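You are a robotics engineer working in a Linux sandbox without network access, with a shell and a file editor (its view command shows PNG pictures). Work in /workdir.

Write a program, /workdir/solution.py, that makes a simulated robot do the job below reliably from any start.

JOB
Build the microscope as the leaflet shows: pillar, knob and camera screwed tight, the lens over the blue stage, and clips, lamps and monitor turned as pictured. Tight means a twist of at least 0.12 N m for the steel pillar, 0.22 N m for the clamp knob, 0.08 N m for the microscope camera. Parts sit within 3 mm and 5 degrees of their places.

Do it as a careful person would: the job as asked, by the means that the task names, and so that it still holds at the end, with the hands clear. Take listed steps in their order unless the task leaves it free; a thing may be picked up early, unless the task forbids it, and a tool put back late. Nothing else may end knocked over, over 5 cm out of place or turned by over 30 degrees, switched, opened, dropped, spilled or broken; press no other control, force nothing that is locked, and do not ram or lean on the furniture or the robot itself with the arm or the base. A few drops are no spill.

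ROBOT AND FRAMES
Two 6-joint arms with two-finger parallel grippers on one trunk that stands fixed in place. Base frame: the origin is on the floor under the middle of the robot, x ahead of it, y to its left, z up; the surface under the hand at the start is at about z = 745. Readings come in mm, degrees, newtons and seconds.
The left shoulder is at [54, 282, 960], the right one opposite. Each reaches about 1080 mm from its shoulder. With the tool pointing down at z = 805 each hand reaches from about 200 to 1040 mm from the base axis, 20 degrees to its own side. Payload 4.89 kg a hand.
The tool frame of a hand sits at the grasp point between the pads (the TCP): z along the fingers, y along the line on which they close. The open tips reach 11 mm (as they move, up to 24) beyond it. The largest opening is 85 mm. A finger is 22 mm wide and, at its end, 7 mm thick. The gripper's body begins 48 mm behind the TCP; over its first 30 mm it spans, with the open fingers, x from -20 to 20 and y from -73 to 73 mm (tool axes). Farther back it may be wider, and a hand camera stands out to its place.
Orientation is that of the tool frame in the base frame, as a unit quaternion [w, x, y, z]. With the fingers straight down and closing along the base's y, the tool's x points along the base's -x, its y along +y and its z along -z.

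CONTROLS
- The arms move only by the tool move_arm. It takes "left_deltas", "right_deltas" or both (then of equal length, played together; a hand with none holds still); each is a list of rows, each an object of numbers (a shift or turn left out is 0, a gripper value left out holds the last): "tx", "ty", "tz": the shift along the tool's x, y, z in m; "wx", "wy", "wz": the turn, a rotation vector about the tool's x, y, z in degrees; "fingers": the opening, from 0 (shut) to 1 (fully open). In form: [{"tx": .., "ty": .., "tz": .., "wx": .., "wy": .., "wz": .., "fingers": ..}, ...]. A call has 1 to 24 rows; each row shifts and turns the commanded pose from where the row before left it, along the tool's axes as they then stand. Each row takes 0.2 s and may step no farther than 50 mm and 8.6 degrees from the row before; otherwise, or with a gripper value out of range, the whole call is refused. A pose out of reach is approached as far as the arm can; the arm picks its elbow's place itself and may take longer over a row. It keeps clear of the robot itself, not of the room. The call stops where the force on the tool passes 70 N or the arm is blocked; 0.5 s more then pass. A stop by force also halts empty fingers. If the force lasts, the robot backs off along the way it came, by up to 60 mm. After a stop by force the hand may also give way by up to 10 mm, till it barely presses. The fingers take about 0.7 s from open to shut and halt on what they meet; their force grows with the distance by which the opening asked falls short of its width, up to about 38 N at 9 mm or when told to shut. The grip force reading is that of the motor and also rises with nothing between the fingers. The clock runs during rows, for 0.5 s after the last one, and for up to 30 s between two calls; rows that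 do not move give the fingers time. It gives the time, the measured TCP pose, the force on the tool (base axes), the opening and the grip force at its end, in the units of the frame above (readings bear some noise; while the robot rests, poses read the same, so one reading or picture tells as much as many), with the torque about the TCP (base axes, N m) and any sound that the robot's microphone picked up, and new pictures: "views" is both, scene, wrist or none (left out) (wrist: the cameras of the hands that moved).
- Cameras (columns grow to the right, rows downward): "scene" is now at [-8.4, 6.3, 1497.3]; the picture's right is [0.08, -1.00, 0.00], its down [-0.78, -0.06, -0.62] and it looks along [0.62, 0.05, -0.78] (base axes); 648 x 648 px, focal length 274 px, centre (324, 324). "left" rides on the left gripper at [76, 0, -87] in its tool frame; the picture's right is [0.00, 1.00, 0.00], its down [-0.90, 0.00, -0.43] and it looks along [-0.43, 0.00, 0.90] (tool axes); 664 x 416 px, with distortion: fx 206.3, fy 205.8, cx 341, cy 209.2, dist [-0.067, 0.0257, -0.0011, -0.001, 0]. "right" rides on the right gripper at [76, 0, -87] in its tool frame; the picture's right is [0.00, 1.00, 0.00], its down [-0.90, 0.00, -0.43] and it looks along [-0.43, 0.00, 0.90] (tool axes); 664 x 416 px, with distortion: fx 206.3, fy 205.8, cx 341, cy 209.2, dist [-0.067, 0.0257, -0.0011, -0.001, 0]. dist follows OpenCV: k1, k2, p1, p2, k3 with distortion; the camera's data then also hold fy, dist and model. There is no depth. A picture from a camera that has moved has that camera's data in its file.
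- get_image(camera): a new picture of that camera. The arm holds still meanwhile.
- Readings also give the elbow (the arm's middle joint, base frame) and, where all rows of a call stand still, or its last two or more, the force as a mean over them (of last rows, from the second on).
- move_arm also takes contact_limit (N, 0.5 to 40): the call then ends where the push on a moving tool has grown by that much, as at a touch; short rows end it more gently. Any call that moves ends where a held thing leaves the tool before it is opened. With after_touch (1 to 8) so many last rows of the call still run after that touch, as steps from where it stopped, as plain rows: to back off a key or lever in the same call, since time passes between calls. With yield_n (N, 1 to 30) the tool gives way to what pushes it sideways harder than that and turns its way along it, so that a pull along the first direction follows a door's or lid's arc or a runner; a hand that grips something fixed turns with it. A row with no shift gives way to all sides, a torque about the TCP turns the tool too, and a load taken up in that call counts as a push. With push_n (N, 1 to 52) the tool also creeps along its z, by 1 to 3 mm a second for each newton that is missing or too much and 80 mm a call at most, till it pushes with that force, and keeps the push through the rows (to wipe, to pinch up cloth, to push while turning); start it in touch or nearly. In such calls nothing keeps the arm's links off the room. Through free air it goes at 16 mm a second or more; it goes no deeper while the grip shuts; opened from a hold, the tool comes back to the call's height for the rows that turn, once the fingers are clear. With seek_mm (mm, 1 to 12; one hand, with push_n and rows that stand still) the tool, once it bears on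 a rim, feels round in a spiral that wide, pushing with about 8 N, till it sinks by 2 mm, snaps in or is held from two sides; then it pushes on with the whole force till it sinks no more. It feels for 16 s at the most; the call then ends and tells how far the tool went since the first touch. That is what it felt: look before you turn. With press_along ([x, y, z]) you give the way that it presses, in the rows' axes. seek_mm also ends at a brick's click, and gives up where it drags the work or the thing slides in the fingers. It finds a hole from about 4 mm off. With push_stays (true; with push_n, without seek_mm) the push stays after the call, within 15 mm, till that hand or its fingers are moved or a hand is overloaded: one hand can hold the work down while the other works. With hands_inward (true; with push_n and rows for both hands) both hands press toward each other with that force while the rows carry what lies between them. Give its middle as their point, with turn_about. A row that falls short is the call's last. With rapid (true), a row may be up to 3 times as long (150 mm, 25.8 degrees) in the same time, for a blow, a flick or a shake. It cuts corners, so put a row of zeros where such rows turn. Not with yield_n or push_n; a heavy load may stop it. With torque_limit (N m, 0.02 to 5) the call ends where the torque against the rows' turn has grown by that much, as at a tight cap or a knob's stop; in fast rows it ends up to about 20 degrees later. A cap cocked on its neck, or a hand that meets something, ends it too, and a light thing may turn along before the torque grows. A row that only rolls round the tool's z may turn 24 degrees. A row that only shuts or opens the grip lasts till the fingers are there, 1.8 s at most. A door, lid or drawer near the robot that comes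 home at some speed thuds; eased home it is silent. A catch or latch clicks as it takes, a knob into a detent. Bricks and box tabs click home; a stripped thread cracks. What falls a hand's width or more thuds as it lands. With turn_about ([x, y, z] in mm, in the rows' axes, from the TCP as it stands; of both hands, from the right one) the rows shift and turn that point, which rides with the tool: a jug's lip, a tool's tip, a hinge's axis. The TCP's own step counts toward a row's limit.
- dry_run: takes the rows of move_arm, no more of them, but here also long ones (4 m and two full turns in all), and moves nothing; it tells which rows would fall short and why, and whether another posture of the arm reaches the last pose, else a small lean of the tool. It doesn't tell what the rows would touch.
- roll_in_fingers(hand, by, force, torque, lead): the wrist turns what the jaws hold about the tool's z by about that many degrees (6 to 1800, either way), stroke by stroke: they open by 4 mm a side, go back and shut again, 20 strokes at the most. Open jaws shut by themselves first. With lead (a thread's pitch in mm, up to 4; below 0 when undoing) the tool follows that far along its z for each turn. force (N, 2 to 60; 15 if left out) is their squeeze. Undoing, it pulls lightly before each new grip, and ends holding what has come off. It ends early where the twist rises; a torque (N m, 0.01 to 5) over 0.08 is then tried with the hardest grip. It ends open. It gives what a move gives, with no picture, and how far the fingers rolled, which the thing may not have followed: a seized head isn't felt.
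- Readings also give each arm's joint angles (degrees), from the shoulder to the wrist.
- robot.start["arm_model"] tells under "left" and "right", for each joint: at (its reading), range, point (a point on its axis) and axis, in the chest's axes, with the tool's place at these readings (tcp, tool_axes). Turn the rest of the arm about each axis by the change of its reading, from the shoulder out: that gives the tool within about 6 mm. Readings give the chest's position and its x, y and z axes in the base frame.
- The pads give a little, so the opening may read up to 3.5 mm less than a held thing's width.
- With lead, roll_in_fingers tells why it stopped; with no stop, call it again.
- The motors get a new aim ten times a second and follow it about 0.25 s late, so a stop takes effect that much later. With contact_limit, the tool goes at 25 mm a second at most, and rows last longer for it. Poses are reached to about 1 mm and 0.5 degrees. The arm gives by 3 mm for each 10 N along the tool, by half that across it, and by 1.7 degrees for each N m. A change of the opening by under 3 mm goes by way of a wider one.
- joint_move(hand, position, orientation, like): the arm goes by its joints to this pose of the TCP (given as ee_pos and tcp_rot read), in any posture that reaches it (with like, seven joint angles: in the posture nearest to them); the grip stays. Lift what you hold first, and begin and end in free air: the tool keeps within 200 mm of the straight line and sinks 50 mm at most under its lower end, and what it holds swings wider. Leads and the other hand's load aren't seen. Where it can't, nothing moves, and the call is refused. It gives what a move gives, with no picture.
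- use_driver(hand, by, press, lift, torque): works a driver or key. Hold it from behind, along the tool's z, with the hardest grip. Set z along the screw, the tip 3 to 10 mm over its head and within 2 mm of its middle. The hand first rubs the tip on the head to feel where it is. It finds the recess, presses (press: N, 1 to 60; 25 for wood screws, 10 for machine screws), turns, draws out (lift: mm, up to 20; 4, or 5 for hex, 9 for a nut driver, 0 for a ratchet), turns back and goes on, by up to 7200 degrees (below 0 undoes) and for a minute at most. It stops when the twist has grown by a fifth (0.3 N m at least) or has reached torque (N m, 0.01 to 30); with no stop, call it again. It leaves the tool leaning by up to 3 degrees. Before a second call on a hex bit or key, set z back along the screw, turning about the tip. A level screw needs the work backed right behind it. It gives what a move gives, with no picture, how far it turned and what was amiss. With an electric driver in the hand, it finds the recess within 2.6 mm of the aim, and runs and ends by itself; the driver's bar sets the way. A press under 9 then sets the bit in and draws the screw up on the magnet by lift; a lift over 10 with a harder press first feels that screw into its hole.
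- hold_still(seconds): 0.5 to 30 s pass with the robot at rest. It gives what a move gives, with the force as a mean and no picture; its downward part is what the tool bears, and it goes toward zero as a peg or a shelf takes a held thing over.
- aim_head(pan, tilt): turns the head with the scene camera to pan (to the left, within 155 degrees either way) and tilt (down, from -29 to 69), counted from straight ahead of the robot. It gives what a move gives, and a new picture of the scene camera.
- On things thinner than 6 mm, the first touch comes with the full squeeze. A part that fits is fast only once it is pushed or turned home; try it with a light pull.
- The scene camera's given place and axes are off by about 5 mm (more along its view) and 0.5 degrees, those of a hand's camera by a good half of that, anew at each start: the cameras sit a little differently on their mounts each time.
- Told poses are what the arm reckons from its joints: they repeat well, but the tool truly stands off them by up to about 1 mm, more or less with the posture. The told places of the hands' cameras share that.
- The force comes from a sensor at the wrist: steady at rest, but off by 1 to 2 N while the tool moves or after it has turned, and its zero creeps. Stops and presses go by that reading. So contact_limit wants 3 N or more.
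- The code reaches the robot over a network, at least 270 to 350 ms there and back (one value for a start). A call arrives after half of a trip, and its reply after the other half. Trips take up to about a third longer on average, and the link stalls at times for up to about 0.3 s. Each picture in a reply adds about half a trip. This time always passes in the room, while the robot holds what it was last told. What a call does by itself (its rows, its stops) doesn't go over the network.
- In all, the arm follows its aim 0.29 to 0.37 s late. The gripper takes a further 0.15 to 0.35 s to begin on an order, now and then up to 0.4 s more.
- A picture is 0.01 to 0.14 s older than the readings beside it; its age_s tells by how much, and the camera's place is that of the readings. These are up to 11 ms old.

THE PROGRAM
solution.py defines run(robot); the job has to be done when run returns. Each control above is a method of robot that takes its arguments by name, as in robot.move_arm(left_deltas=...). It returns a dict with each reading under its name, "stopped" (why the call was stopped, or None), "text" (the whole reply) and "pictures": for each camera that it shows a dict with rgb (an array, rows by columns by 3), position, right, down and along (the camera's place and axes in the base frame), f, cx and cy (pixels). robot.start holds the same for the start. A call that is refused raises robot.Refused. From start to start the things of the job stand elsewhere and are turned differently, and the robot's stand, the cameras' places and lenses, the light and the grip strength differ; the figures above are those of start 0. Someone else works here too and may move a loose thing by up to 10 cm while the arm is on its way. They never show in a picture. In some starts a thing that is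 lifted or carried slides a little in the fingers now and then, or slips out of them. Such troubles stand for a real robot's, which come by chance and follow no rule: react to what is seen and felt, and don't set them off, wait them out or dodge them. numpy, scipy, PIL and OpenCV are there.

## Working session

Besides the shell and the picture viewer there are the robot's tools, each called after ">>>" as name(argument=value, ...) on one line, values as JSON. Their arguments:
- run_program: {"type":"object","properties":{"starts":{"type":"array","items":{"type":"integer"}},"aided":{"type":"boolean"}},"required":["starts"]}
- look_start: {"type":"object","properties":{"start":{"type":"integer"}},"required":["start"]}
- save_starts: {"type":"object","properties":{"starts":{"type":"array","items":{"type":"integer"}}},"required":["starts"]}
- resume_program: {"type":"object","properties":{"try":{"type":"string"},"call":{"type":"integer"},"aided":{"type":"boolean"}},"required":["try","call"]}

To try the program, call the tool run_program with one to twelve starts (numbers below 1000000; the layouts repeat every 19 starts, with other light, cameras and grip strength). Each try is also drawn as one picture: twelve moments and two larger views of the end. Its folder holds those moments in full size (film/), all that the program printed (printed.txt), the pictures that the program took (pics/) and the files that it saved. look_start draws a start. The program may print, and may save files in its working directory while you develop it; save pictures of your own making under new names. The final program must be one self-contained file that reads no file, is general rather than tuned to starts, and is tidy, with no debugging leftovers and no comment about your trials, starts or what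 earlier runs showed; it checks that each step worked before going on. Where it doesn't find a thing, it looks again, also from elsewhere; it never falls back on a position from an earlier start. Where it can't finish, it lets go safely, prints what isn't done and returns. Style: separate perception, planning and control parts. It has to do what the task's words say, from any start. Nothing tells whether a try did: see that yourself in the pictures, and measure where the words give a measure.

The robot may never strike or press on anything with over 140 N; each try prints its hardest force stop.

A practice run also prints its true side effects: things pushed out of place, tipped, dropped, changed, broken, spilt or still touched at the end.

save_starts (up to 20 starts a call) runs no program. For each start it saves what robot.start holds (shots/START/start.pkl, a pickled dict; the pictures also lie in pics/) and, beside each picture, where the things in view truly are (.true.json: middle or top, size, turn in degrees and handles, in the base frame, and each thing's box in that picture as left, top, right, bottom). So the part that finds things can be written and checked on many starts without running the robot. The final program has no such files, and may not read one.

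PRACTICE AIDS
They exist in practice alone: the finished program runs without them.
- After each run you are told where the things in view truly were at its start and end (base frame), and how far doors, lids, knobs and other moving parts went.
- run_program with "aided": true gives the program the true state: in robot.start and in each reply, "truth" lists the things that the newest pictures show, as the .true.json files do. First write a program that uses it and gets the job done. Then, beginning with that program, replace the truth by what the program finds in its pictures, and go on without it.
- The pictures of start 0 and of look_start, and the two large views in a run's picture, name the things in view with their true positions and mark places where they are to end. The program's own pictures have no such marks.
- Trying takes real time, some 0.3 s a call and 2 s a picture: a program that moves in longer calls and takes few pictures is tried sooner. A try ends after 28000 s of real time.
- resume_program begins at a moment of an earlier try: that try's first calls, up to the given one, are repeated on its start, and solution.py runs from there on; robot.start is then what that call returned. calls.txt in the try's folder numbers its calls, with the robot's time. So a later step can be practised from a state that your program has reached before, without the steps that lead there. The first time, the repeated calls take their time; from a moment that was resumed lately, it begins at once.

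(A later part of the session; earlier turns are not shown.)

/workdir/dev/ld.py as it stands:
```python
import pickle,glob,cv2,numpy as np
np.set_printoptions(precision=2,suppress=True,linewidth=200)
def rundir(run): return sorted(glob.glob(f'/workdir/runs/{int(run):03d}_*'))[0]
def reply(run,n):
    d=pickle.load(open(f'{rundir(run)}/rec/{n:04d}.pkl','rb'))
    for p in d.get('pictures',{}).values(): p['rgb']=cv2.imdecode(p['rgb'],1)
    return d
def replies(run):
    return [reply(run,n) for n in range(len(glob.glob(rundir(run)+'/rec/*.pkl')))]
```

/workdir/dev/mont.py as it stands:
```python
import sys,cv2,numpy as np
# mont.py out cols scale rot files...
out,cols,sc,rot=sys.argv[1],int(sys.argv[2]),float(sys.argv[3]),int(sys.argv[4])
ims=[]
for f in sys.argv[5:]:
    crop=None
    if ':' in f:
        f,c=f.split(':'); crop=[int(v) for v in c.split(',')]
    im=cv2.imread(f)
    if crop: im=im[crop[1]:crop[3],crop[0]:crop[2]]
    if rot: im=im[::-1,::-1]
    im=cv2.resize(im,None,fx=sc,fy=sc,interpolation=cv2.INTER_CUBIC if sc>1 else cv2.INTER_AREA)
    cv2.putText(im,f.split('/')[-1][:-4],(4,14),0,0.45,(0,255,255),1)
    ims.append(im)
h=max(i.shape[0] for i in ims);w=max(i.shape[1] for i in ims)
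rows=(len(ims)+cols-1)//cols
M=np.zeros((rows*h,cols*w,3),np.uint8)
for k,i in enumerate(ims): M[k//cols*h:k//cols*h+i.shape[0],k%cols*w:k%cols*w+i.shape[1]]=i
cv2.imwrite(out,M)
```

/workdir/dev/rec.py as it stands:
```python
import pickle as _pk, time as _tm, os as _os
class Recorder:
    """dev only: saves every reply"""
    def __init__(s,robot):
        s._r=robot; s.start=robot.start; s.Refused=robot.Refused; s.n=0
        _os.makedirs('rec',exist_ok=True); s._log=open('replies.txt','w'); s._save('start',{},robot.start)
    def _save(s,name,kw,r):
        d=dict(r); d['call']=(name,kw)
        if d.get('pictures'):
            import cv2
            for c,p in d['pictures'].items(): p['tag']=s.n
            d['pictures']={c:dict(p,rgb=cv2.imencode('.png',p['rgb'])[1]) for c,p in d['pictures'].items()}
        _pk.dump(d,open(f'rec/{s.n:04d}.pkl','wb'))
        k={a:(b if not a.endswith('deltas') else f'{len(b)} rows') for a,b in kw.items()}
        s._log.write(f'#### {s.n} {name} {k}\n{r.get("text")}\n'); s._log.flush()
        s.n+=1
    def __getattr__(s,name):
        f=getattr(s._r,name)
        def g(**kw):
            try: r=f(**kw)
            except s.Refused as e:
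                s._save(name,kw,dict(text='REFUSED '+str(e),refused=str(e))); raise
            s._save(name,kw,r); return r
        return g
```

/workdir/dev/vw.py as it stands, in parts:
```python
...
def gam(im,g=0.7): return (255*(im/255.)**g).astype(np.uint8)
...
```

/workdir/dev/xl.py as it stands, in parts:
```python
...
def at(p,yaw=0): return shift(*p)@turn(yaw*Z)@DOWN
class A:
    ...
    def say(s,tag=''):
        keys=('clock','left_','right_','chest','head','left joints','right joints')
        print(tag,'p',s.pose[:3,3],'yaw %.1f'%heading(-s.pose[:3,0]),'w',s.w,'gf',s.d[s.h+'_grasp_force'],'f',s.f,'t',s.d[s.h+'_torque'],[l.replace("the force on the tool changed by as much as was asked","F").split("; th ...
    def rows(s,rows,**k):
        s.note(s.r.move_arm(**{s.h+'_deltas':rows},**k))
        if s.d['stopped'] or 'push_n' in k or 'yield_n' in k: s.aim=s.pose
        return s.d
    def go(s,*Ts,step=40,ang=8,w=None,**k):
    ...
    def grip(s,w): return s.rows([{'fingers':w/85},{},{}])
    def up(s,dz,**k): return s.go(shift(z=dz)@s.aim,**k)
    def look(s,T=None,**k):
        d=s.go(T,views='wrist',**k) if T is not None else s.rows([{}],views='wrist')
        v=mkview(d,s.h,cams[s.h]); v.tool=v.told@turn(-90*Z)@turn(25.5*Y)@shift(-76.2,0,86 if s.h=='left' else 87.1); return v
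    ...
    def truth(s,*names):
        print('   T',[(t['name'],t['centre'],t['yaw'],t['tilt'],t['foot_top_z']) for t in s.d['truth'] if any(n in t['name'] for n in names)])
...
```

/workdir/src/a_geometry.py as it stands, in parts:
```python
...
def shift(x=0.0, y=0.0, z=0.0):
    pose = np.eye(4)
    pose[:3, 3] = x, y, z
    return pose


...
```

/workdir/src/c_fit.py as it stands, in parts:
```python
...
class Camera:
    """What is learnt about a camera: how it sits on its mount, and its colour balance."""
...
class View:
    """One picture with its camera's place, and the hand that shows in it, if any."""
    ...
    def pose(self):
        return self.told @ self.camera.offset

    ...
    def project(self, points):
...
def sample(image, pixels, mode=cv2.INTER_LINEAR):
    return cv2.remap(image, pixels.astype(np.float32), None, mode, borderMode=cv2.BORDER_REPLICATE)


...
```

```bash
cd /workdir && cat > solution.py <<'EOF'
import sys; sys.path.insert(0,'/workdir/dev')
from xl import *
def run(robot):
    robot=Recorder(robot); L=A(robot,'left'); R=A(robot,'right')
    R.grip(85); p=R.pose[:3,3].copy(); p[:2]=445.4,22.3
    R.go(at(p,95.5)); R.rows([{'fingers':w/85} for w in (60,50,44,40,30,0,0,0)]); R.rows([{}]*4); R.say('held')
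    for i in range(2):
        R.rows([{'wz':2}]*5+[{}]*2); R.say('free turn')
    R.look(); R.truth('camera','lens','arm','base')
    for push in (8,16,25):
        R.rows([{}]*10,push_n=push,push_stays=True); R.say('push %d'%push)
        for i in range(3):
            R.rows([{'wz':1.5}]*8+[{}]*2,push_n=push,push_stays=True,torque_limit=0.16,views='wrist' if i==2 else 'none'); R.say(' turn')
        R.truth('camera','lens','arm','base','pillar')
    R.up(10,step=1); R.say('up'); R.grip(85); R.up(40,views='wrist'); R.truth('camera','lens','arm','base','pillar')
EOF
```

```text
(no output)
```

>>> resume_program(try="009_start0", call=166, aided=true)

```text
start 0: the program ran to its end; ended at 960 s after 23 calls; force stops 0; side effects: none; picture: runs/010_start0/film.png
truly, at the start (base frame, mm): microscope base middle [422.0, 20.0, 764.0], turned 95.0 degrees; stage plate middle [370.0, 370.0, 766.0], turned -90.0 degrees; stage clip middle [394.0, 164.0, 754.0], turned -58.0 degrees; spot lamp middle [375.0, 480.0, 753.0], turned -110.0 degrees; stage clip middle [531.0, 511.0, 754.0], turned 78.0 degrees; spot lamp middle [434.0, 430.0, 762.0], turned -109.0 degrees; spacer sleeve middle [749.0, -257.0, 790.0], turned 70.0 degrees; focus arm middle [432.0, -298.0, 775.0], turned 33.0 degrees; brass washer middle [370.0, 265.0, 764.0], turned -90.0 degrees; zoom lens middle [601.0, 50.0, 791.0], turned 62.0 degrees; small monitor middle [572.0, 325.0, 814.0], turned -90.0 degrees; steel pillar middle [560.0, -140.0, 828.0], turned -90.0 degrees; clamp knob middle [306.0, -240.0, 754.0], turned 84.0 degrees; microscope camera middle [647.0, -199.0, 767.0], turned 100.0 degrees; parts board middle [462.0, -225.0, 756.0], turned -90.0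 degrees; microscope leaflet middle [769.0, 50.0, 878.0], turned -90.0 degrees
truly, at the end (base frame, mm): microscope base middle [422.0, 20.0, 764.0], turned 95.0 degrees; stage plate middle [446.0, 21.0, 767.0], turned -175.0 degrees; stage clip middle [442.0, 59.0, 773.0], turned -86.0 degrees; spot lamp middle [375.0, 480.0, 753.0], turned -110.0 degrees; stage clip middle [531.0, 511.0, 754.0], turned 78.0 degrees; spot lamp middle [434.0, 430.0, 762.0], turned -109.0 degrees; spacer sleeve middle [346.0, 13.0, 817.0], turned 0.0 degrees; focus arm middle [396.0, 48.0, 881.0], turned 95.0 degrees; brass washer middle [346.0, 13.0, 903.0], turned -91.0 degrees; zoom lens middle [446.0, 22.0, 869.0], turned -65.0 degrees; small monitor middle [572.0, 325.0, 814.0], turned -90.0 degrees; steel pillar middle [346.0, 13.0, 845.0], turned 1.0 degrees; clamp knob middle [346.0, 13.0, 914.0], turned 148.0 degrees; microscope camera middle [446.0, 22.0, 934.0], turned -32.0 degrees; peg board middle [463.0, 315.0, 759.0], turned -90.0 degrees; parts board middle [463.0, -225.0, 756.0], turned -90.0 degrees
1] []
 turn p [446.6  22.4 960.3] yaw 63.9 w 44.0 gf 37.5 f [-0.8 -0.6  9.2] t [-0.12, 0.15, 0.08] []
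 turn p [447.   22.1 960.2] yaw 52.0 w 44.0 gf 36.7 f [-1.4 -0.2  7. ] t [-0.12, -0.04, 0.11] []
 turn p [447.   21.9 960.2] yaw 40.0 w 44.0 gf 36.6 f [-1.2  0.2  8.5] t [-0.28, 0.07, 0.13] []
   T [('microscope base', [422.0, 20.0, 764.0], 95.0, 0, [745.0, 784.0]), ('focus arm', [396.0, 48.0, 881.0], 95.0, 1, [860.0, 902.0]), ('zoom lens', [446.0, 21.0, 869.0], -4.0, 1, [822.0, 915.0]), ('steel pillar', [346.0, 13.0, 845.0], 1.0, 0, [772.0, 918.0]), ('microscope camera', [447.0, 21.0, 934.0], 40.0, 1, [910.0, 957.0])]
push 16 p [446.9  22.3 959.7] yaw 39.6 w 44.0 gf 37.0 f [ 0.1 -1.1 15. ] t [-0.13, 0.02, 0.15] []
 turn p [446.9  22.4 959.7] yaw 27.9 w 44.0 gf 36.9 f [-0.4 -0.3 15.2] t [-0.26, -0.04, 0.21] []
 turn p [446.7  22.5 959.5] yaw 16.1 w 44.0 gf 36.7 f [-0.5 -0.7 14.8] t [-0.19, -0.08, 0.22] []
 turn p [447.   22.3 959.2] yaw 3.7 w 44.0 gf 36.1 f [-0.5 -0.1 14. ] t [-0.43, -0.31, 0.19] []
   T [('microscope base', [422.0, 20.0, 764.0], 95.0, 0, [745.0, 784.0]), ('focus arm', [395.0, 48.0, 881.0], 95.0, 1, [860.0, 902.0]), ('zoom lens', [446.0, 22.0, 868.0], -29.0, 1, [822.0, 915.0]), ('steel pillar', [346.0, 13.0, 845.0], 1.0, 0, [772.0, 918.0]), ('microscope camera', [447.0, 22.0, 933.0], 4.0, 1, [910.0, 956.0])]
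push 25 p [447.3  22.7 958.6] yaw 3.7 w 44.0 gf 36.6 f [-2.1 -1.2 24.8] t [-0.33, -0.13, 0.23] []
 turn p [447.   22.8 958.4] yaw -8.1 w 44.0 gf 36.8 f [-3.3 -1.3 25.3] t [-0.36, -0.25, 0.27] []
 turn p [446.9  23.1 958.2] yaw -20.0 w 44.0 gf 36.8 f [-3.4 -1.4 24.8] t [-0.38, -0.23, 0.34] []
 turn p [447.1  22.6 957.8] yaw -32.0 w 44.0 gf 36.7 f [-3.1  0.8 24.3] t [-0.39, -0.22, 0.28] []
   T [('microscope base', [422.0, 20.0, 764.0], 95.0, 0, [745.0, 784.0]), ('focus arm', [396.0, 48.0, 881.0], 95.0, 1, [859.0, 902.0]), ('zoom lens', [446.0, 23.0, 868.0], -64.0, 1, [821.0, 915.0]), ('steel pillar', [346.0, 13.0, 845.0], 1.0, 0, [772.0, 918.0]), ('microscope camera', [447.0, 23.0, 933.0], -32.0, 1, [909.0, 956.0])]
up p [447.   22.4 958.3] yaw -32.5 w 44.0 gf 36.4 f [-1.   1.2  4.6] t [-0.41, -0.5, 0.15] []
   T [('microscope base', [422.0, 20.0, 764.0], 95.0, 0, [745.0, 784.0]), ('focus arm', [396.0, 48.0, 881.0], 95.0, 0, [861.0, 902.0]), ('zoom lens', [446.0, 22.0, 869.0], -65.0, 0, [823.0, 916.0]), ('steel pillar', [346.0, 13.0, 845.0], 1.0, 0, [772.0, 918.0]), ('microscope camera', [446.0, 22.0, 934.0], -32.0, 0, [911.0, 957.0])]
```

```bash
cd /workdir && head -7 runs/010_start0/printed.txt | cut -c1-400; grep -c . runs/010_start0/replies.txt; grep -A26 '#### 12 ' runs/010_start0/replies.txt | cut -c1-200
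```

```text
held p [445.9  22.6 960.7] yaw 95.5 w 44.0 gf 36.9 f [-0.1 -0.3  2.6] t [0.04, 0.0, 0.0] []
free turn p [445.9  22.4 960.8] yaw 85.6 w 44.0 gf 36.8 f [-1.1 -0.3  0.6] t [0.03, -0.15, 0.03] []
free turn p [445.8  22.3 960.8] yaw 75.8 w 44.0 gf 36.4 f [-0.3  0.   2. ] t [-0.05, -0.04, 0.06] []
   T [('microscope base', [422.0, 20.0, 764.0], 95.0, 0, [745.0, 784.0]), ('focus arm', [395.0, 48.0, 881.0], 95.0, 0, [861.0, 902.0]), ('zoom lens', [446.0, 22.0, 869.0], 26.0, 0, [823.0, 916.0]), ('microscope camera', [446.0, 22.0, 934.0], 76.0, 0, [911.0, 957.0])]
push 8 p [446.2  22.5 960.3] yaw 75.8 w 44.0 gf 36.7 f [-1.1 -1.   9.1] t [-0.04, 0.1, 0.1] []
 turn p [446.6  22.4 960.3] yaw 63.9 w 44.0 gf 37.5 f [-0.8 -0.6  9.2] t [-0.12, 0.15, 0.08] []
 turn p [447.   22.1 960.2] yaw 52.0 w 44.0 gf 36.7 f [-1.4 -0.2  7. ] t [-0.12, -0.04, 0.11] []
580
#### 12 move_arm {'right_deltas': '10 rows', 'push_n': 8, 'push_stays': True, 'torque_limit': 0.16, 'views': 'wrist'}
clock: 925.5
left_ee_pos: [449.2, 419.6, 999.7]
left_tcp_rot: [-0.001, -0.001, 1.0, 0.001]
left_wrist_force: [-0.2, 0.2, 0.2]
left_mean force: [-0.38, -0.29, 0.13]
left_torque: [-0.04, -0.05, -0.03]
left_opening: 45.0
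left_grasp_force: 0.0
left_joint angles: [-20.0, -14.1, 0.0, 123.5, 109.3, 90.1, -19.9]
left_elbow: [-35.1, 378.1, 1371.9]
right_ee_pos: [447.0, 21.9, 960.2]
right_tcp_rot: [-0.002, -0.342, 0.94, -0.001]
right_wrist_force: [-1.2, 0.2, 8.5]
right_mean force: [-0.96, -0.11, 8.62]
right_still pressing with: 8
right_torque: [-0.28, 0.07, 0.13]
right_opening: 44.0
right_grasp_force: 36.6
right_joint angles: [35.6, 16.1, 0.0, 98.9, 114.6, 90.0, -4.4]
right_elbow: [152.0, -346.0, 1367.9]
right joints allow a turn about the tool's z of: [180.0, -170.0]
chest position: [-0.2, -0.2, 959.9]
chest axes: [[1.0, 0.0, 0.0002], [0.0, 1.0, 0.0], [-0.0002, 0.0, 1.0]]
head pan, tilt: [4.6, 51.5]
#### 13 move_arm {'right_deltas': '10 rows', 'push_n': 16, 'push_stays': True}
clock: 928.7
```

```bash
cd /workdir && cat > solution.py <<'EOF'
import sys; sys.path.insert(0,'/workdir/dev')
from xl import *
import time
def run(robot):
    t0=time.time(); robot=Recorder(robot); L=A(robot,'left'); R=A(robot,'right')
    base=[t for t in robot.start['truth'] if t['name']=='microscope base'][0]['centre']
    L.go(at([*L.aim[:2,3],1040]),at([450,450,1040])); R.go(at([*R.aim[:2,3],1040]),at([450,-450,1040]),views='scene')
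    for H,s in ((L,1),(R,-1)):
        for x,y,z in [(410,400,950),(610,400,950),(810,400,950)]: H.look(at([x,s*y,z]))
        H.go(at([800,s*400,1035])); H.look(at([800,s*130,1035])); H.go(at([610,s*130,1035]))
        for x,y,z in [(610,130,950),(410,130,950)]: H.look(at([x,s*y,z]))
        for yaw in (-100,0,100):
            H.look(at([base[0],base[1],930],yaw)@shift(x=10))
        H.go(at([450,s*450,1040]))
    print('real',time.strftime('%H:%M:%S',time.gmtime(t0)),time.time()-t0)
EOF
```

```text
(no output)
```

>>> run_program(starts=[20,21,22,23,24,25,26,27,28], aided=true)

```text
start 20: the program ran to its end; ended at 74 s after 26 calls; force stops 0; side effects: none; picture: runs/011_start20/film.png
truly, at the start (base frame, mm): microscope base middle [595.0, 34.0, 764.0], turned -95.0 degrees; stage plate middle [520.0, 320.0, 766.0], turned -90.0 degrees; stage clip middle [730.0, 435.0, 754.0], turned -136.0 degrees; spot lamp middle [584.0, 398.0, 758.0], turned -145.0 degrees; stage clip middle [441.0, 238.0, 754.0], turned -166.0 degrees; spot lamp middle [789.0, 247.0, 753.0], turned -76.0 degrees; spacer sleeve middle [533.0, -121.0, 790.0], turned 18.0 degrees; focus arm middle [510.0, -361.0, 775.0], turned -69.0 degrees; brass washer middle [520.0, 215.0, 764.0], turned -90.0 degrees; zoom lens middle [765.0, -323.0, 766.0], turned 91.0 degrees; small monitor middle [722.0, 275.0, 814.0], turned -90.0 degrees; steel pillar middle [671.0, -223.0, 828.0], turned -93.0 degrees; clamp knob middle [448.0, 112.0, 754.0], turned 167.0 degrees; microscope camera middle [623.0, -128.0, 768.0], turned -116.0 degrees; peg board middle [613.0, 265.0, 759.0], turned -90.0 degrees; parts board middle [569.0, -303.0, 756.0], turned -93.0 degrees
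truly, at the end (base frame, mm): microscope base middle [595.0, 34.0, 764.0], turned -95.0 degrees; stage plate middle [520.0, 320.0, 766.0], turned -90.0 degrees; stage clip middle [730.0, 435.0, 754.0], turned -136.0 degrees; spot lamp middle [584.0, 398.0, 758.0], turned -145.0 degrees; stage clip middle [441.0, 238.0, 754.0], turned -166.0 degrees; spot lamp middle [789.0, 247.0, 753.0], turned -76.0 degrees; spacer sleeve middle [533.0, -121.0, 790.0], turned 18.0 degrees; focus arm middle [510.0, -361.0, 775.0], turned -69.0 degrees; brass washer middle [520.0, 215.0, 764.0], turned -90.0 degrees; zoom lens middle [765.0, -323.0, 766.0], turned 91.0 degrees; small monitor middle [722.0, 275.0, 814.0], turned -90.0 degrees; steel pillar middle [671.0, -223.0, 828.0], turned -93.0 degrees; clamp knob middle [448.0, 112.0, 754.0], turned 167.0 degrees; microscope camera middle [623.0, -128.0, 768.0], turned -116.0 degrees; parts board middle [569.0, -303.0, 756.0], turned -93.0 degrees; peg board middle [613.0, 265.0, 759.0], turned -90.0 degrees
real 02:31:05 114.31784558296204

start 21: the program ran to its end; ended at 75 s after 26 calls; force stops 0; side effects: none; picture: runs/011_start21/film.png
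truly, at the start (base frame, mm): microscope base middle [531.0, 68.0, 764.0], turned -77.0 degrees; stage plate middle [461.0, 371.0, 766.0], turned -92.0 degrees; stage clip middle [609.0, 495.0, 754.0], turned -41.0 degrees; spot lamp middle [541.0, 287.0, 763.0], turned 72.0 degrees; stage clip middle [449.0, 212.0, 764.0], turned 21.0 degrees; spot lamp middle [366.0, 242.0, 753.0], turned -2.0 degrees; spacer sleeve middle [714.0, 102.0, 790.0], turned 167.0 degrees; focus arm middle [516.0, -318.0, 775.0], turned -72.0 degrees; brass washer middle [458.0, 266.0, 764.0], turned -92.0 degrees; zoom lens middle [538.0, -108.0, 801.0], turned -120.0 degrees; small monitor middle [662.0, 320.0, 814.0], turned -92.0 degrees; steel pillar middle [659.0, -126.0, 828.0], turned -91.0 degrees; clamp knob middle [748.0, -247.0, 754.0], turned -106.0 degrees; microscope camera middle [379.0, -144.0, 768.0], turned 83.0 degrees; parts board middle [559.0, -209.0, 756.0], turned -91.0 degrees; peg board middle [552.0, 313.0, 759.0], turned -92.0 degrees
truly, at the end (base frame, mm): microscope base middle [531.0, 68.0, 764.0], turned -77.0 degrees; stage plate middle [461.0, 371.0, 766.0], turned -92.0 degrees; stage clip middle [609.0, 495.0, 754.0], turned -41.0 degrees; spot lamp middle [541.0, 287.0, 763.0], turned 72.0 degrees; stage clip middle [449.0, 212.0, 764.0], turned 21.0 degrees; spot lamp middle [366.0, 242.0, 753.0], turned -2.0 degrees; spacer sleeve middle [714.0, 102.0, 790.0], turned 167.0 degrees; focus arm middle [516.0, -318.0, 775.0], turned -72.0 degrees; brass washer middle [458.0, 266.0, 764.0], turned -92.0 degrees; zoom lens middle [538.0, -108.0, 801.0], turned -120.0 degrees; small monitor middle [662.0, 320.0, 814.0], turned -92.0 degrees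; steel pillar middle [659.0, -126.0, 828.0], turned -91.0 degrees; clamp knob middle [748.0, -247.0, 754.0], turned -106.0 degrees; microscope camera middle [379.0, -144.0, 768.0], turned 83.0 degrees; peg board middle [552.0, 313.0, 759.0], turned -92.0 degrees; parts board middle [559.0, -209.0, 756.0], turned -91.0 degrees
real 02:31:51 105.39262366294861

start 22: the program ran to its end; ended at 75 s after 26 calls; force stops 0; side effects: none; picture: runs/011_start22/film.png
truly, at the start (base frame, mm): microscope base middle [592.0, 87.0, 764.0], turned -92.0 degrees; stage plate middle [470.0, 420.0, 766.0], turned -90.0 degrees; stage clip middle [759.0, 329.0, 754.0], turned -46.0 degrees; spot lamp middle [365.0, 326.0, 753.0], turned -5.0 degrees; stage clip middle [474.0, 222.0, 754.0], turned -83.0 degrees; spot lamp middle [576.0, 533.0, 753.0], turned 143.0 degrees; spacer sleeve middle [416.0, -99.0, 800.0], turned -129.0 degrees; focus arm middle [404.0, -262.0, 775.0], turned -71.0 degrees; brass washer middle [470.0, 315.0, 764.0], turned -90.0 degrees; zoom lens middle [770.0, -336.0, 791.0], turned -62.0 degrees; small monitor middle [672.0, 375.0, 814.0], turned -90.0 degrees; steel pillar middle [629.0, -132.0, 828.0], turned -90.0 degrees; clamp knob middle [447.0, 7.0, 754.0], turned 16.0 degrees; microscope camera middle [545.0, -296.0, 778.0], turned -178.0 degrees; peg board middle [563.0, 365.0, 759.0], turned -90.0 degrees; parts board middle [532.0, -217.0, 756.0], turned -90.0 degrees
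truly, at the end (base frame, mm): microscope base middle [592.0, 87.0, 764.0], turned -92.0 degrees; stage plate middle [470.0, 420.0, 766.0], turned -90.0 degrees; stage clip middle [759.0, 329.0, 754.0], turned -46.0 degrees; spot lamp middle [365.0, 326.0, 753.0], turned -5.0 degrees; stage clip middle [474.0, 222.0, 754.0], turned -83.0 degrees; spot lamp middle [576.0, 533.0, 753.0], turned 143.0 degrees; spacer sleeve middle [416.0, -99.0, 800.0], turned -129.0 degrees; focus arm middle [404.0, -262.0, 775.0], turned -71.0 degrees; brass washer middle [470.0, 315.0, 764.0], turned -90.0 degrees; zoom lens middle [770.0, -336.0, 791.0], turned -62.0 degrees; small monitor middle [672.0, 375.0, 814.0], turned -90.0 degrees; steel pillar middle [629.0, -132.0, 828.0], turned -90.0 degrees; clamp knob middle [447.0, 7.0, 754.0], turned 16.0 degrees; microscope camera middle [545.0, -296.0, 778.0], turned -178.0 degrees; peg board middle [563.0, 365.0, 759.0], turned -90.0 degrees; parts board middle [532.0, -217.0, 756.0], turned -90.0 degrees
real 02:31:53 106.20635628700256

start 23: the program ran to its end; ended at 72 s after 26 calls; force stops 0; side effects: none; picture: runs/011_start23/film.png
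truly, at the start (base frame, mm): microscope base middle [412.0, 32.0, 764.0], turned -61.0 degrees; stage plate middle [346.0, 370.0, 766.0], turned -87.0 degrees; stage clip middle [698.0, 339.0, 754.0], turned 157.0 degrees; spot lamp middle [394.0, 205.0, 759.0], turned -76.0 degrees; stage clip middle [431.0, 414.0, 764.0], turned -83.0 degrees; spot lamp middle [499.0, 233.0, 763.0], turned -174.0 degrees; spacer sleeve middle [627.0, 26.0, 790.0], turned -116.0 degrees; focus arm middle [505.0, -458.0, 765.0], turned -22.0 degrees; brass washer middle [350.0, 265.0, 764.0], turned -87.0 degrees; zoom lens middle [581.0, -263.0, 801.0], turned -56.0 degrees; small monitor middle [549.0, 334.0, 814.0], turned -87.0 degrees; steel pillar middle [560.0, -140.0, 828.0], turned -90.0 degrees; clamp knob middle [296.0, -213.0, 754.0], turned 41.0 degrees; microscope camera middle [624.0, -134.0, 769.0], turned -134.0 degrees; peg board middle [440.0, 319.0, 759.0], turned -87.0 degrees; microscope leaflet middle [777.0, 33.0, 878.0], turned -90.0 degrees
truly, at the end (base frame, mm): microscope base middle [412.0, 32.0, 764.0], turned -61.0 degrees; stage plate middle [346.0, 370.0, 766.0], turned -87.0 degrees; stage clip middle [698.0, 339.0, 754.0], turned 157.0 degrees; spot lamp middle [394.0, 205.0, 759.0], turned -76.0 degrees; stage clip middle [431.0, 414.0, 764.0], turned -83.0 degrees; spot lamp middle [499.0, 233.0, 763.0], turned -174.0 degrees; spacer sleeve middle [627.0, 26.0, 790.0], turned -116.0 degrees; focus arm middle [505.0, -458.0, 765.0], turned -22.0 degrees; brass washer middle [350.0, 265.0, 764.0], turned -87.0 degrees; zoom lens middle [581.0, -263.0, 801.0], turned -56.0 degrees; small monitor middle [549.0, 334.0, 814.0], turned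 -87.0 degrees; steel pillar middle [560.0, -140.0, 828.0], turned -90.0 degrees; clamp knob middle [296.0, -213.0, 754.0], turned 41.0 degrees; microscope camera middle [624.0, -134.0, 769.0], turned -134.0 degrees; peg board middle [440.0, 319.0, 759.0], turned -87.0 degrees; parts board middle [463.0, -225.0, 756.0], turned -90.0 degrees
real 02:31:52 103.69190835952759

start 24: the program ran to its end; ended at 74 s after 26 calls; force stops 0; side effects: none; picture: runs/011_start24/film.png
truly, at the start (base frame, mm): microscope base middle [516.0, -29.0, 764.0], turned -97.0 degrees; stage plate middle [450.0, 270.0, 766.0], turned -94.0 degrees; stage clip middle [660.0, 308.0, 764.0], turned 173.0 degrees; spot lamp middle [733.0, 153.0, 753.0], turned -159.0 degrees; stage clip middle [432.0, 111.0, 764.0], turned 3.0 degrees; spot lamp middle [697.0, 241.0, 760.0], turned 88.0 degrees; spacer sleeve middle [662.0, 45.0, 790.0], turned 180.0 degrees; focus arm middle [470.0, -441.0, 775.0], turned -117.0 degrees; brass washer middle [444.0, 165.0, 764.0], turned -94.0 degrees; zoom lens middle [692.0, -145.0, 791.0], turned -117.0 degrees; small monitor middle [649.0, 213.0, 814.0], turned -94.0 degrees; steel pillar middle [660.0, -240.0, 828.0], turned -90.0 degrees; clamp knob middle [405.0, -221.0, 754.0], turned -5.0 degrees; microscope camera middle [744.0, -297.0, 768.0], turned 101.0 degrees; parts board middle [563.0, -325.0, 756.0], turned -90.0 degrees; peg board middle [539.0, 209.0, 759.0], turned -94.0 degrees
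truly, at the end (base frame, mm): microscope base middle [516.0, -29.0, 764.0], turned -97.0 degrees; stage plate middle [450.0, 270.0, 766.0], turned -94.0 degrees; stage clip middle [660.0, 308.0, 764.0], turned 173.0 degrees; spot lamp middle [733.0, 153.0, 753.0], turned -159.0 degrees; stage clip middle [432.0, 111.0, 764.0], turned 3.0 degrees; spot lamp middle [697.0, 241.0, 760.0], turned 88.0 degrees; spacer sleeve middle [662.0, 45.0, 790.0], turned 180.0 degrees; focus arm middle [470.0, -441.0, 775.0], turned -117.0 degrees; brass washer middle [444.0, 165.0, 764.0], turned -94.0 degrees; zoom lens middle [692.0, -145.0, 791.0], turned -117.0 degrees; small monitor middle [649.0, 213.0, 814.0], turned -94.0 degrees; steel pillar middle [660.0, -240.0, 828.0], turned -90.0 degrees; clamp knob middle [405.0, -221.0, 754.0], turned -5.0 degrees; microscope camera middle [744.0, -297.0, 768.0], turned 101.0 degrees; parts board middle [563.0, -325.0, 756.0], turned -90.0 degrees; peg board middle [539.0, 209.0, 759.0], turned -94.0 degrees
real 02:32:38 88.9314923286438

start 25: the program ran to its end; ended at 75 s after 26 calls; force stops 3, the hardest at 70 N; side effects: none; picture: runs/011_start25/film.png
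truly, at the start (base frame, mm): microscope base middle [371.0, -36.0, 764.0], turned 98.0 degrees; stage plate middle [331.0, 360.0, 766.0], turned -98.0 degrees; stage clip middle [355.0, 243.0, 764.0], turned 86.0 degrees; spot lamp middle [577.0, 275.0, 759.0], turned 80.0 degrees; stage clip middle [470.0, 102.0, 754.0], turned -178.0 degrees; spot lamp middle [566.0, 318.0, 759.0], turned 35.0 degrees; spacer sleeve middle [291.0, -314.0, 800.0], turned 16.0 degrees; focus arm middle [321.0, -416.0, 775.0], turned -167.0 degrees; brass washer middle [317.0, 256.0, 764.0], turned -98.0 degrees; zoom lens middle [522.0, -291.0, 801.0], turned -18.0 degrees; small monitor middle [526.0, 288.0, 814.0], turned -98.0 degrees; steel pillar middle [485.0, -222.0, 828.0], turned -80.0 degrees; clamp knob middle [557.0, 20.0, 754.0], turned -23.0 degrees; microscope camera middle [439.0, -357.0, 778.0], turned -172.0 degrees; parts board middle [405.0, -323.0, 756.0], turned -80.0 degrees; microscope leaflet middle [710.0, -72.0, 878.0], turned -94.0 degrees
truly, at the end (base frame, mm): microscope base middle [371.0, -36.0, 764.0], turned 98.0 degrees; stage plate middle [331.0, 360.0, 766.0], turned -98.0 degrees; stage clip middle [355.0, 243.0, 764.0], turned 86.0 degrees; spot lamp middle [577.0, 275.0, 759.0], turned 80.0 degrees; stage clip middle [470.0, 102.0, 754.0], turned -178.0 degrees; spot lamp middle [566.0, 318.0, 759.0], turned 35.0 degrees; spacer sleeve middle [291.0, -314.0, 800.0], turned 16.0 degrees; focus arm middle [321.0, -416.0, 775.0], turned -167.0 degrees; brass washer middle [317.0, 256.0, 764.0], turned -98.0 degrees; zoom lens middle [522.0, -291.0, 801.0], turned -18.0 degrees; small monitor middle [526.0, 288.0, 814.0], turned -98.0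 degrees; steel pillar middle [485.0, -222.0, 828.0], turned -80.0 degrees; clamp knob middle [557.0, 20.0, 754.0], turned -23.0 degrees; microscope camera middle [439.0, -357.0, 778.0], turned -172.0 degrees; parts board middle [405.0, -323.0, 756.0], turned -80.0 degrees; peg board middle [416.0, 293.0, 759.0], turned -98.0 degrees
STOP p [795.6 400.4 951.2] yaw -0.1 w 85.3 gf 0.1 f [-0.9 -0.1  0.3] t [0.02, -0.08, 0.0] ['stops so far: 1, the hardest at 70 N', 'stopped in row 5 (left hand): the force on the tool passed its limit at 70 N (the readings are from after the stop)']
STOP p [ 796.3 -399.3  951. ] yaw -0.0 w 85.3 gf 0.5 f [0.1 0.1 0.6] t [-0.01, 0.05, 0.02] ['stops so far: 2, the hardest at 70 N', 'stopped in row 5 (right hand): the force on the tool passed its limit at 70 N (the readings are from after the stop)']
STOP p [ 799.3 -182.3 1036.1] yaw -0.2 w 85.3 gf 0.0 f [-2.8  0.9 -0.2] t [-0.05, -0.2, 0.14] ['stops so far: 3, the hardest at 70 N', 'stopped in row 7 (right hand): the force on the tool passed its limit at 70 N (the readings are from after the stop)']
real 02:31:55 106.9197289943695

start 26: the program ran to its end; ended at 76 s after 26 calls; force stops 0; side effects: none; picture: runs/011_start26/film.png
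truly, at the start (base frame, mm): microscope base middle [522.0, 29.0, 764.0], turned -101.0 degrees; stage plate middle [399.0, 402.0, 766.0], turned -87.0 degrees; stage clip middle [474.0, 264.0, 764.0], turned 1.0 degrees; spot lamp middle [542.0, 394.0, 763.0], turned -77.0 degrees; stage clip middle [499.0, 168.0, 754.0], turned -141.0 degrees; spot lamp middle [288.0, 294.0, 753.0], turned 178.0 degrees; spacer sleeve middle [675.0, -291.0, 760.0], turned 90.0 degrees; focus arm middle [457.0, -251.0, 775.0], turned -167.0 degrees; brass washer middle [405.0, 297.0, 764.0], turned -87.0 degrees; zoom lens middle [665.0, -387.0, 791.0], turned -176.0 degrees; small monitor middle [603.0, 368.0, 814.0], turned -87.0 degrees; steel pillar middle [581.0, -133.0, 828.0], turned -90.0 degrees; clamp knob middle [283.0, -145.0, 754.0], turned 31.0 degrees; microscope camera middle [318.0, 85.0, 768.0], turned 38.0 degrees; parts board middle [484.0, -217.0, 756.0], turned -90.0 degrees; microscope leaflet middle [762.0, 29.0, 878.0], turned -90.0 degrees
truly, at the end (base frame, mm): microscope base middle [522.0, 29.0, 764.0], turned -101.0 degrees; stage plate middle [399.0, 402.0, 766.0], turned -87.0 degrees; stage clip middle [474.0, 264.0, 764.0], turned 1.0 degrees; spot lamp middle [542.0, 394.0, 763.0], turned -77.0 degrees; stage clip middle [499.0, 168.0, 754.0], turned -141.0 degrees; spot lamp middle [288.0, 294.0, 753.0], turned 178.0 degrees; spacer sleeve middle [675.0, -291.0, 760.0], turned 90.0 degrees; focus arm middle [457.0, -251.0, 775.0], turned -167.0 degrees; brass washer middle [405.0, 297.0, 764.0], turned -87.0 degrees; zoom lens middle [665.0, -387.0, 791.0], turned -176.0 degrees; small monitor middle [603.0, 368.0, 814.0], turned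 -87.0 degrees; steel pillar middle [581.0, -133.0, 828.0], turned -90.0 degrees; clamp knob middle [283.0, -145.0, 754.0], turned 31.0 degrees; microscope camera middle [318.0, 85.0, 768.0], turned 38.0 degrees; peg board middle [494.0, 352.0, 759.0], turned -87.0 degrees; parts board middle [484.0, -217.0, 756.0], turned -90.0 degrees
real 02:31:05 121.85664248466492

start 27: the program ran to its end; ended at 72 s after 26 calls; force stops 0; side effects: none; picture: runs/011_start27/film.png
truly, at the start (base frame, mm): microscope base middle [585.0, -18.0, 764.0], turned -96.0 degrees; stage plate middle [557.0, 271.0, 766.0], turned -91.0 degrees; stage clip middle [542.0, 89.0, 765.0], turned 179.0 degrees; spot lamp middle [483.0, 329.0, 758.0], turned -153.0 degrees; stage clip middle [883.0, 182.0, 754.0], turned 123.0 degrees; spot lamp middle [656.0, 319.0, 759.0], turned -4.0 degrees; spacer sleeve middle [754.0, -82.0, 790.0], turned -177.0 degrees; focus arm middle [809.0, -432.0, 779.0], turned -145.0 degrees; brass washer middle [555.0, 166.0, 764.0], turned -91.0 degrees; zoom lens middle [488.0, -212.0, 791.0], turned -155.0 degrees; small monitor middle [758.0, 222.0, 814.0], turned -91.0 degrees; steel pillar middle [799.0, -242.0, 828.0], turned -92.0 degrees; clamp knob middle [631.0, -193.0, 760.0], turned -153.0 degrees; microscope camera middle [610.0, -262.0, 778.0], turned 11.0 degrees; peg board middle [648.0, 214.0, 759.0], turned -91.0 degrees; parts board middle [699.0, -324.0, 756.0], turned -92.0 degrees
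truly, at the end (base frame, mm): microscope base middle [585.0, -18.0, 764.0], turned -96.0 degrees; stage plate middle [557.0, 271.0, 766.0], turned -91.0 degrees; stage clip middle [542.0, 89.0, 765.0], turned 179.0 degrees; spot lamp middle [483.0, 329.0, 758.0], turned -153.0 degrees; stage clip middle [883.0, 182.0, 754.0], turned 123.0 degrees; spot lamp middle [656.0, 319.0, 759.0], turned -4.0 degrees; spacer sleeve middle [754.0, -82.0, 790.0], turned -177.0 degrees; focus arm middle [809.0, -432.0, 779.0], turned -145.0 degrees; brass washer middle [555.0, 166.0, 764.0], turned -91.0 degrees; zoom lens middle [488.0, -212.0, 791.0], turned -155.0 degrees; small monitor middle [758.0, 222.0, 814.0], turned -91.0 degrees; steel pillar middle [799.0, -242.0, 828.0], turned -92.0 degrees; clamp knob middle [631.0, -193.0, 760.0], turned -153.0 degrees; microscope camera middle [610.0, -262.0, 778.0], turned 11.0 degrees; parts board middle [699.0, -324.0, 756.0], turned -92.0 degrees; peg board middle [648.0, 214.0, 759.0], turned -91.0 degrees
real 02:31:05 114.10363340377808

start 28: the program ran to its end; ended at 71 s after 26 calls; force stops 0; side effects: none; picture: runs/011_start28/film.png
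truly, at the start (base frame, mm): microscope base middle [557.0, 6.0, 764.0], turned -93.0 degrees; stage plate middle [515.0, 302.0, 766.0], turned -94.0 degrees; stage clip middle [646.0, 444.0, 754.0], turned -40.0 degrees; spot lamp middle [602.0, 253.0, 763.0], turned -164.0 degrees; stage clip middle [417.0, 247.0, 754.0], turned -148.0 degrees; spot lamp middle [466.0, 422.0, 753.0], turned 179.0 degrees; spacer sleeve middle [720.0, -269.0, 790.0], turned 18.0 degrees; focus arm middle [438.0, -294.0, 775.0], turned -155.0 degrees; brass washer middle [507.0, 198.0, 764.0], turned -94.0 degrees; zoom lens middle [570.0, -433.0, 791.0], turned -52.0 degrees; small monitor middle [713.0, 242.0, 814.0], turned -94.0 degrees; steel pillar middle [631.0, -163.0, 828.0], turned -89.0 degrees; clamp knob middle [551.0, -183.0, 764.0], turned -12.0 degrees; microscope camera middle [795.0, -260.0, 768.0], turned 120.0 degrees; parts board middle [536.0, -251.0, 756.0], turned -89.0 degrees; peg board middle [603.0, 240.0, 759.0], turned -94.0 degrees
truly, at the end (base frame, mm): microscope base middle [557.0, 6.0, 764.0], turned -93.0 degrees; stage plate middle [515.0, 302.0, 766.0], turned -94.0 degrees; stage clip middle [646.0, 444.0, 754.0], turned -40.0 degrees; spot lamp middle [602.0, 253.0, 763.0], turned -164.0 degrees; stage clip middle [417.0, 247.0, 754.0], turned -148.0 degrees; spot lamp middle [466.0, 422.0, 753.0], turned 179.0 degrees; spacer sleeve middle [720.0, -269.0, 790.0], turned 18.0 degrees; focus arm middle [438.0, -294.0, 775.0], turned -155.0 degrees; brass washer middle [507.0, 198.0, 764.0], turned -94.0 degrees; zoom lens middle [570.0, -433.0, 791.0], turned -52.0 degrees; small monitor middle [713.0, 242.0, 814.0], turned -94.0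 degrees; steel pillar middle [631.0, -163.0, 828.0], turned -89.0 degrees; clamp knob middle [551.0, -183.0, 764.0], turned -12.0 degrees; microscope camera middle [795.0, -260.0, 768.0], turned 120.0 degrees; parts board middle [536.0, -251.0, 756.0], turned -89.0 degrees; peg board middle [603.0, 240.0, 759.0], turned -94.0 degrees
real 02:31:05 117.84925198554993
```

```bash
cd /workdir && ls runs/011_start25/pics | grep png | tr '\n' ' ' && python3 dev/mont.py /tmp/a.png 3 0.75 1 $(ls runs/011_start25/pics/*.png | grep -v scene | sed -n '3,8p;12,17p')
```

```text
000_left.png 000_right.png 000_scene.png 002_scene.png 003_left.png 004_left.png 005_left.png 008_left.png 011_left.png 012_left.png 013_left.png 015_left.png 016_left.png 020_right.png 021_right.png 022_right.png 025_right.png 028_right.png 029_right.png 030_right.png 032_right.png 033_right.png 
```

View /tmp/a.png

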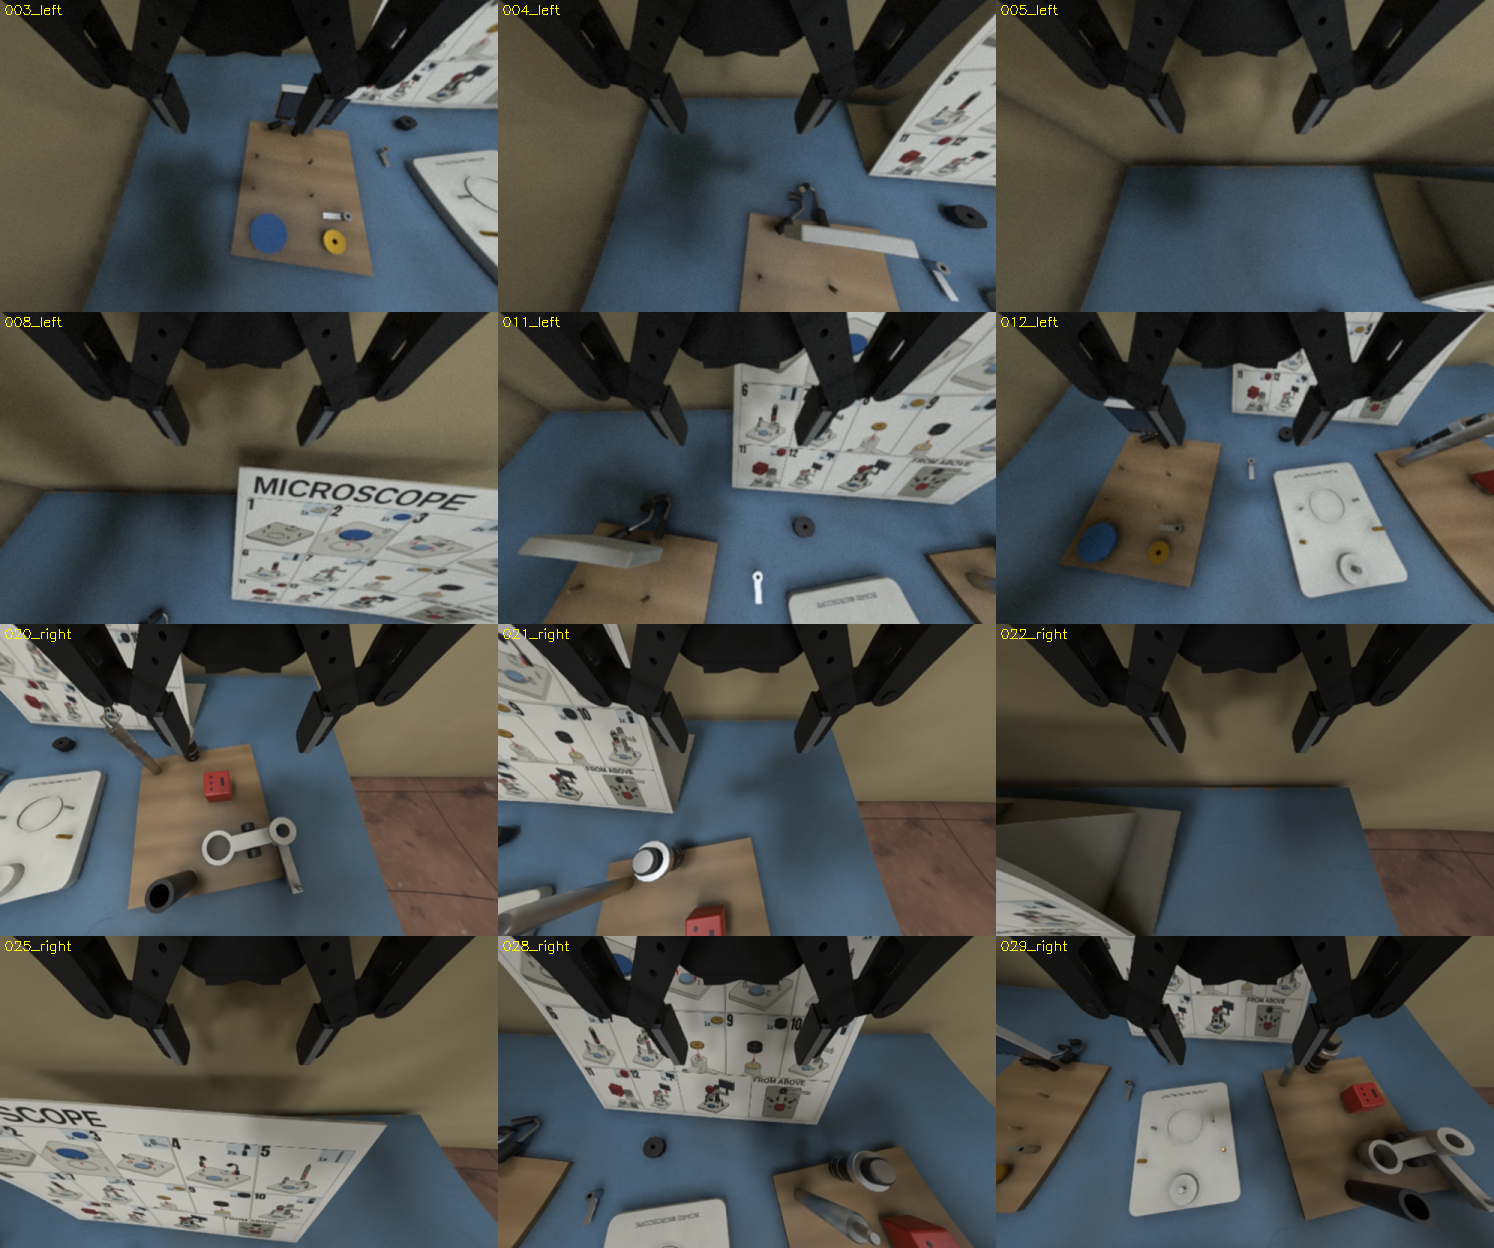

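```bash
cd /workdir && cat > /tmp/o.py <<'EOF'
import sys; sys.path.insert(0,'/workdir/dev')
from S import *
ims=[]
for s in range(19):
    d=pickle.load(open(f'shots/{s}/start.pkl','rb'))
    v=View(d['pictures']['scene'],Camera())
    xs=np.arange(1300,100,-5.);ys=np.arange(950,-950,-5.)
    P=np.stack([*np.meshgrid(xs,ys,indexing='ij'),np.full((len(xs),len(ys)),745.)],-1)
    im=gam(sample(v.rgb,v.project(P))[:,:,::-1]).copy()
    for x in range(200,1300,200): cv2.line(im,(0,(1300-x)//5),(8,(1300-x)//5),(0,255,255))
    cv2.putText(im,str(s),(12,14),0,0.5,(0,255,255)); ims.append(im)
cv2.imwrite('/tmp/a.png',mosaic(ims,4))
EOF
python3 /tmp/o.py
```

```text
(no output)
```

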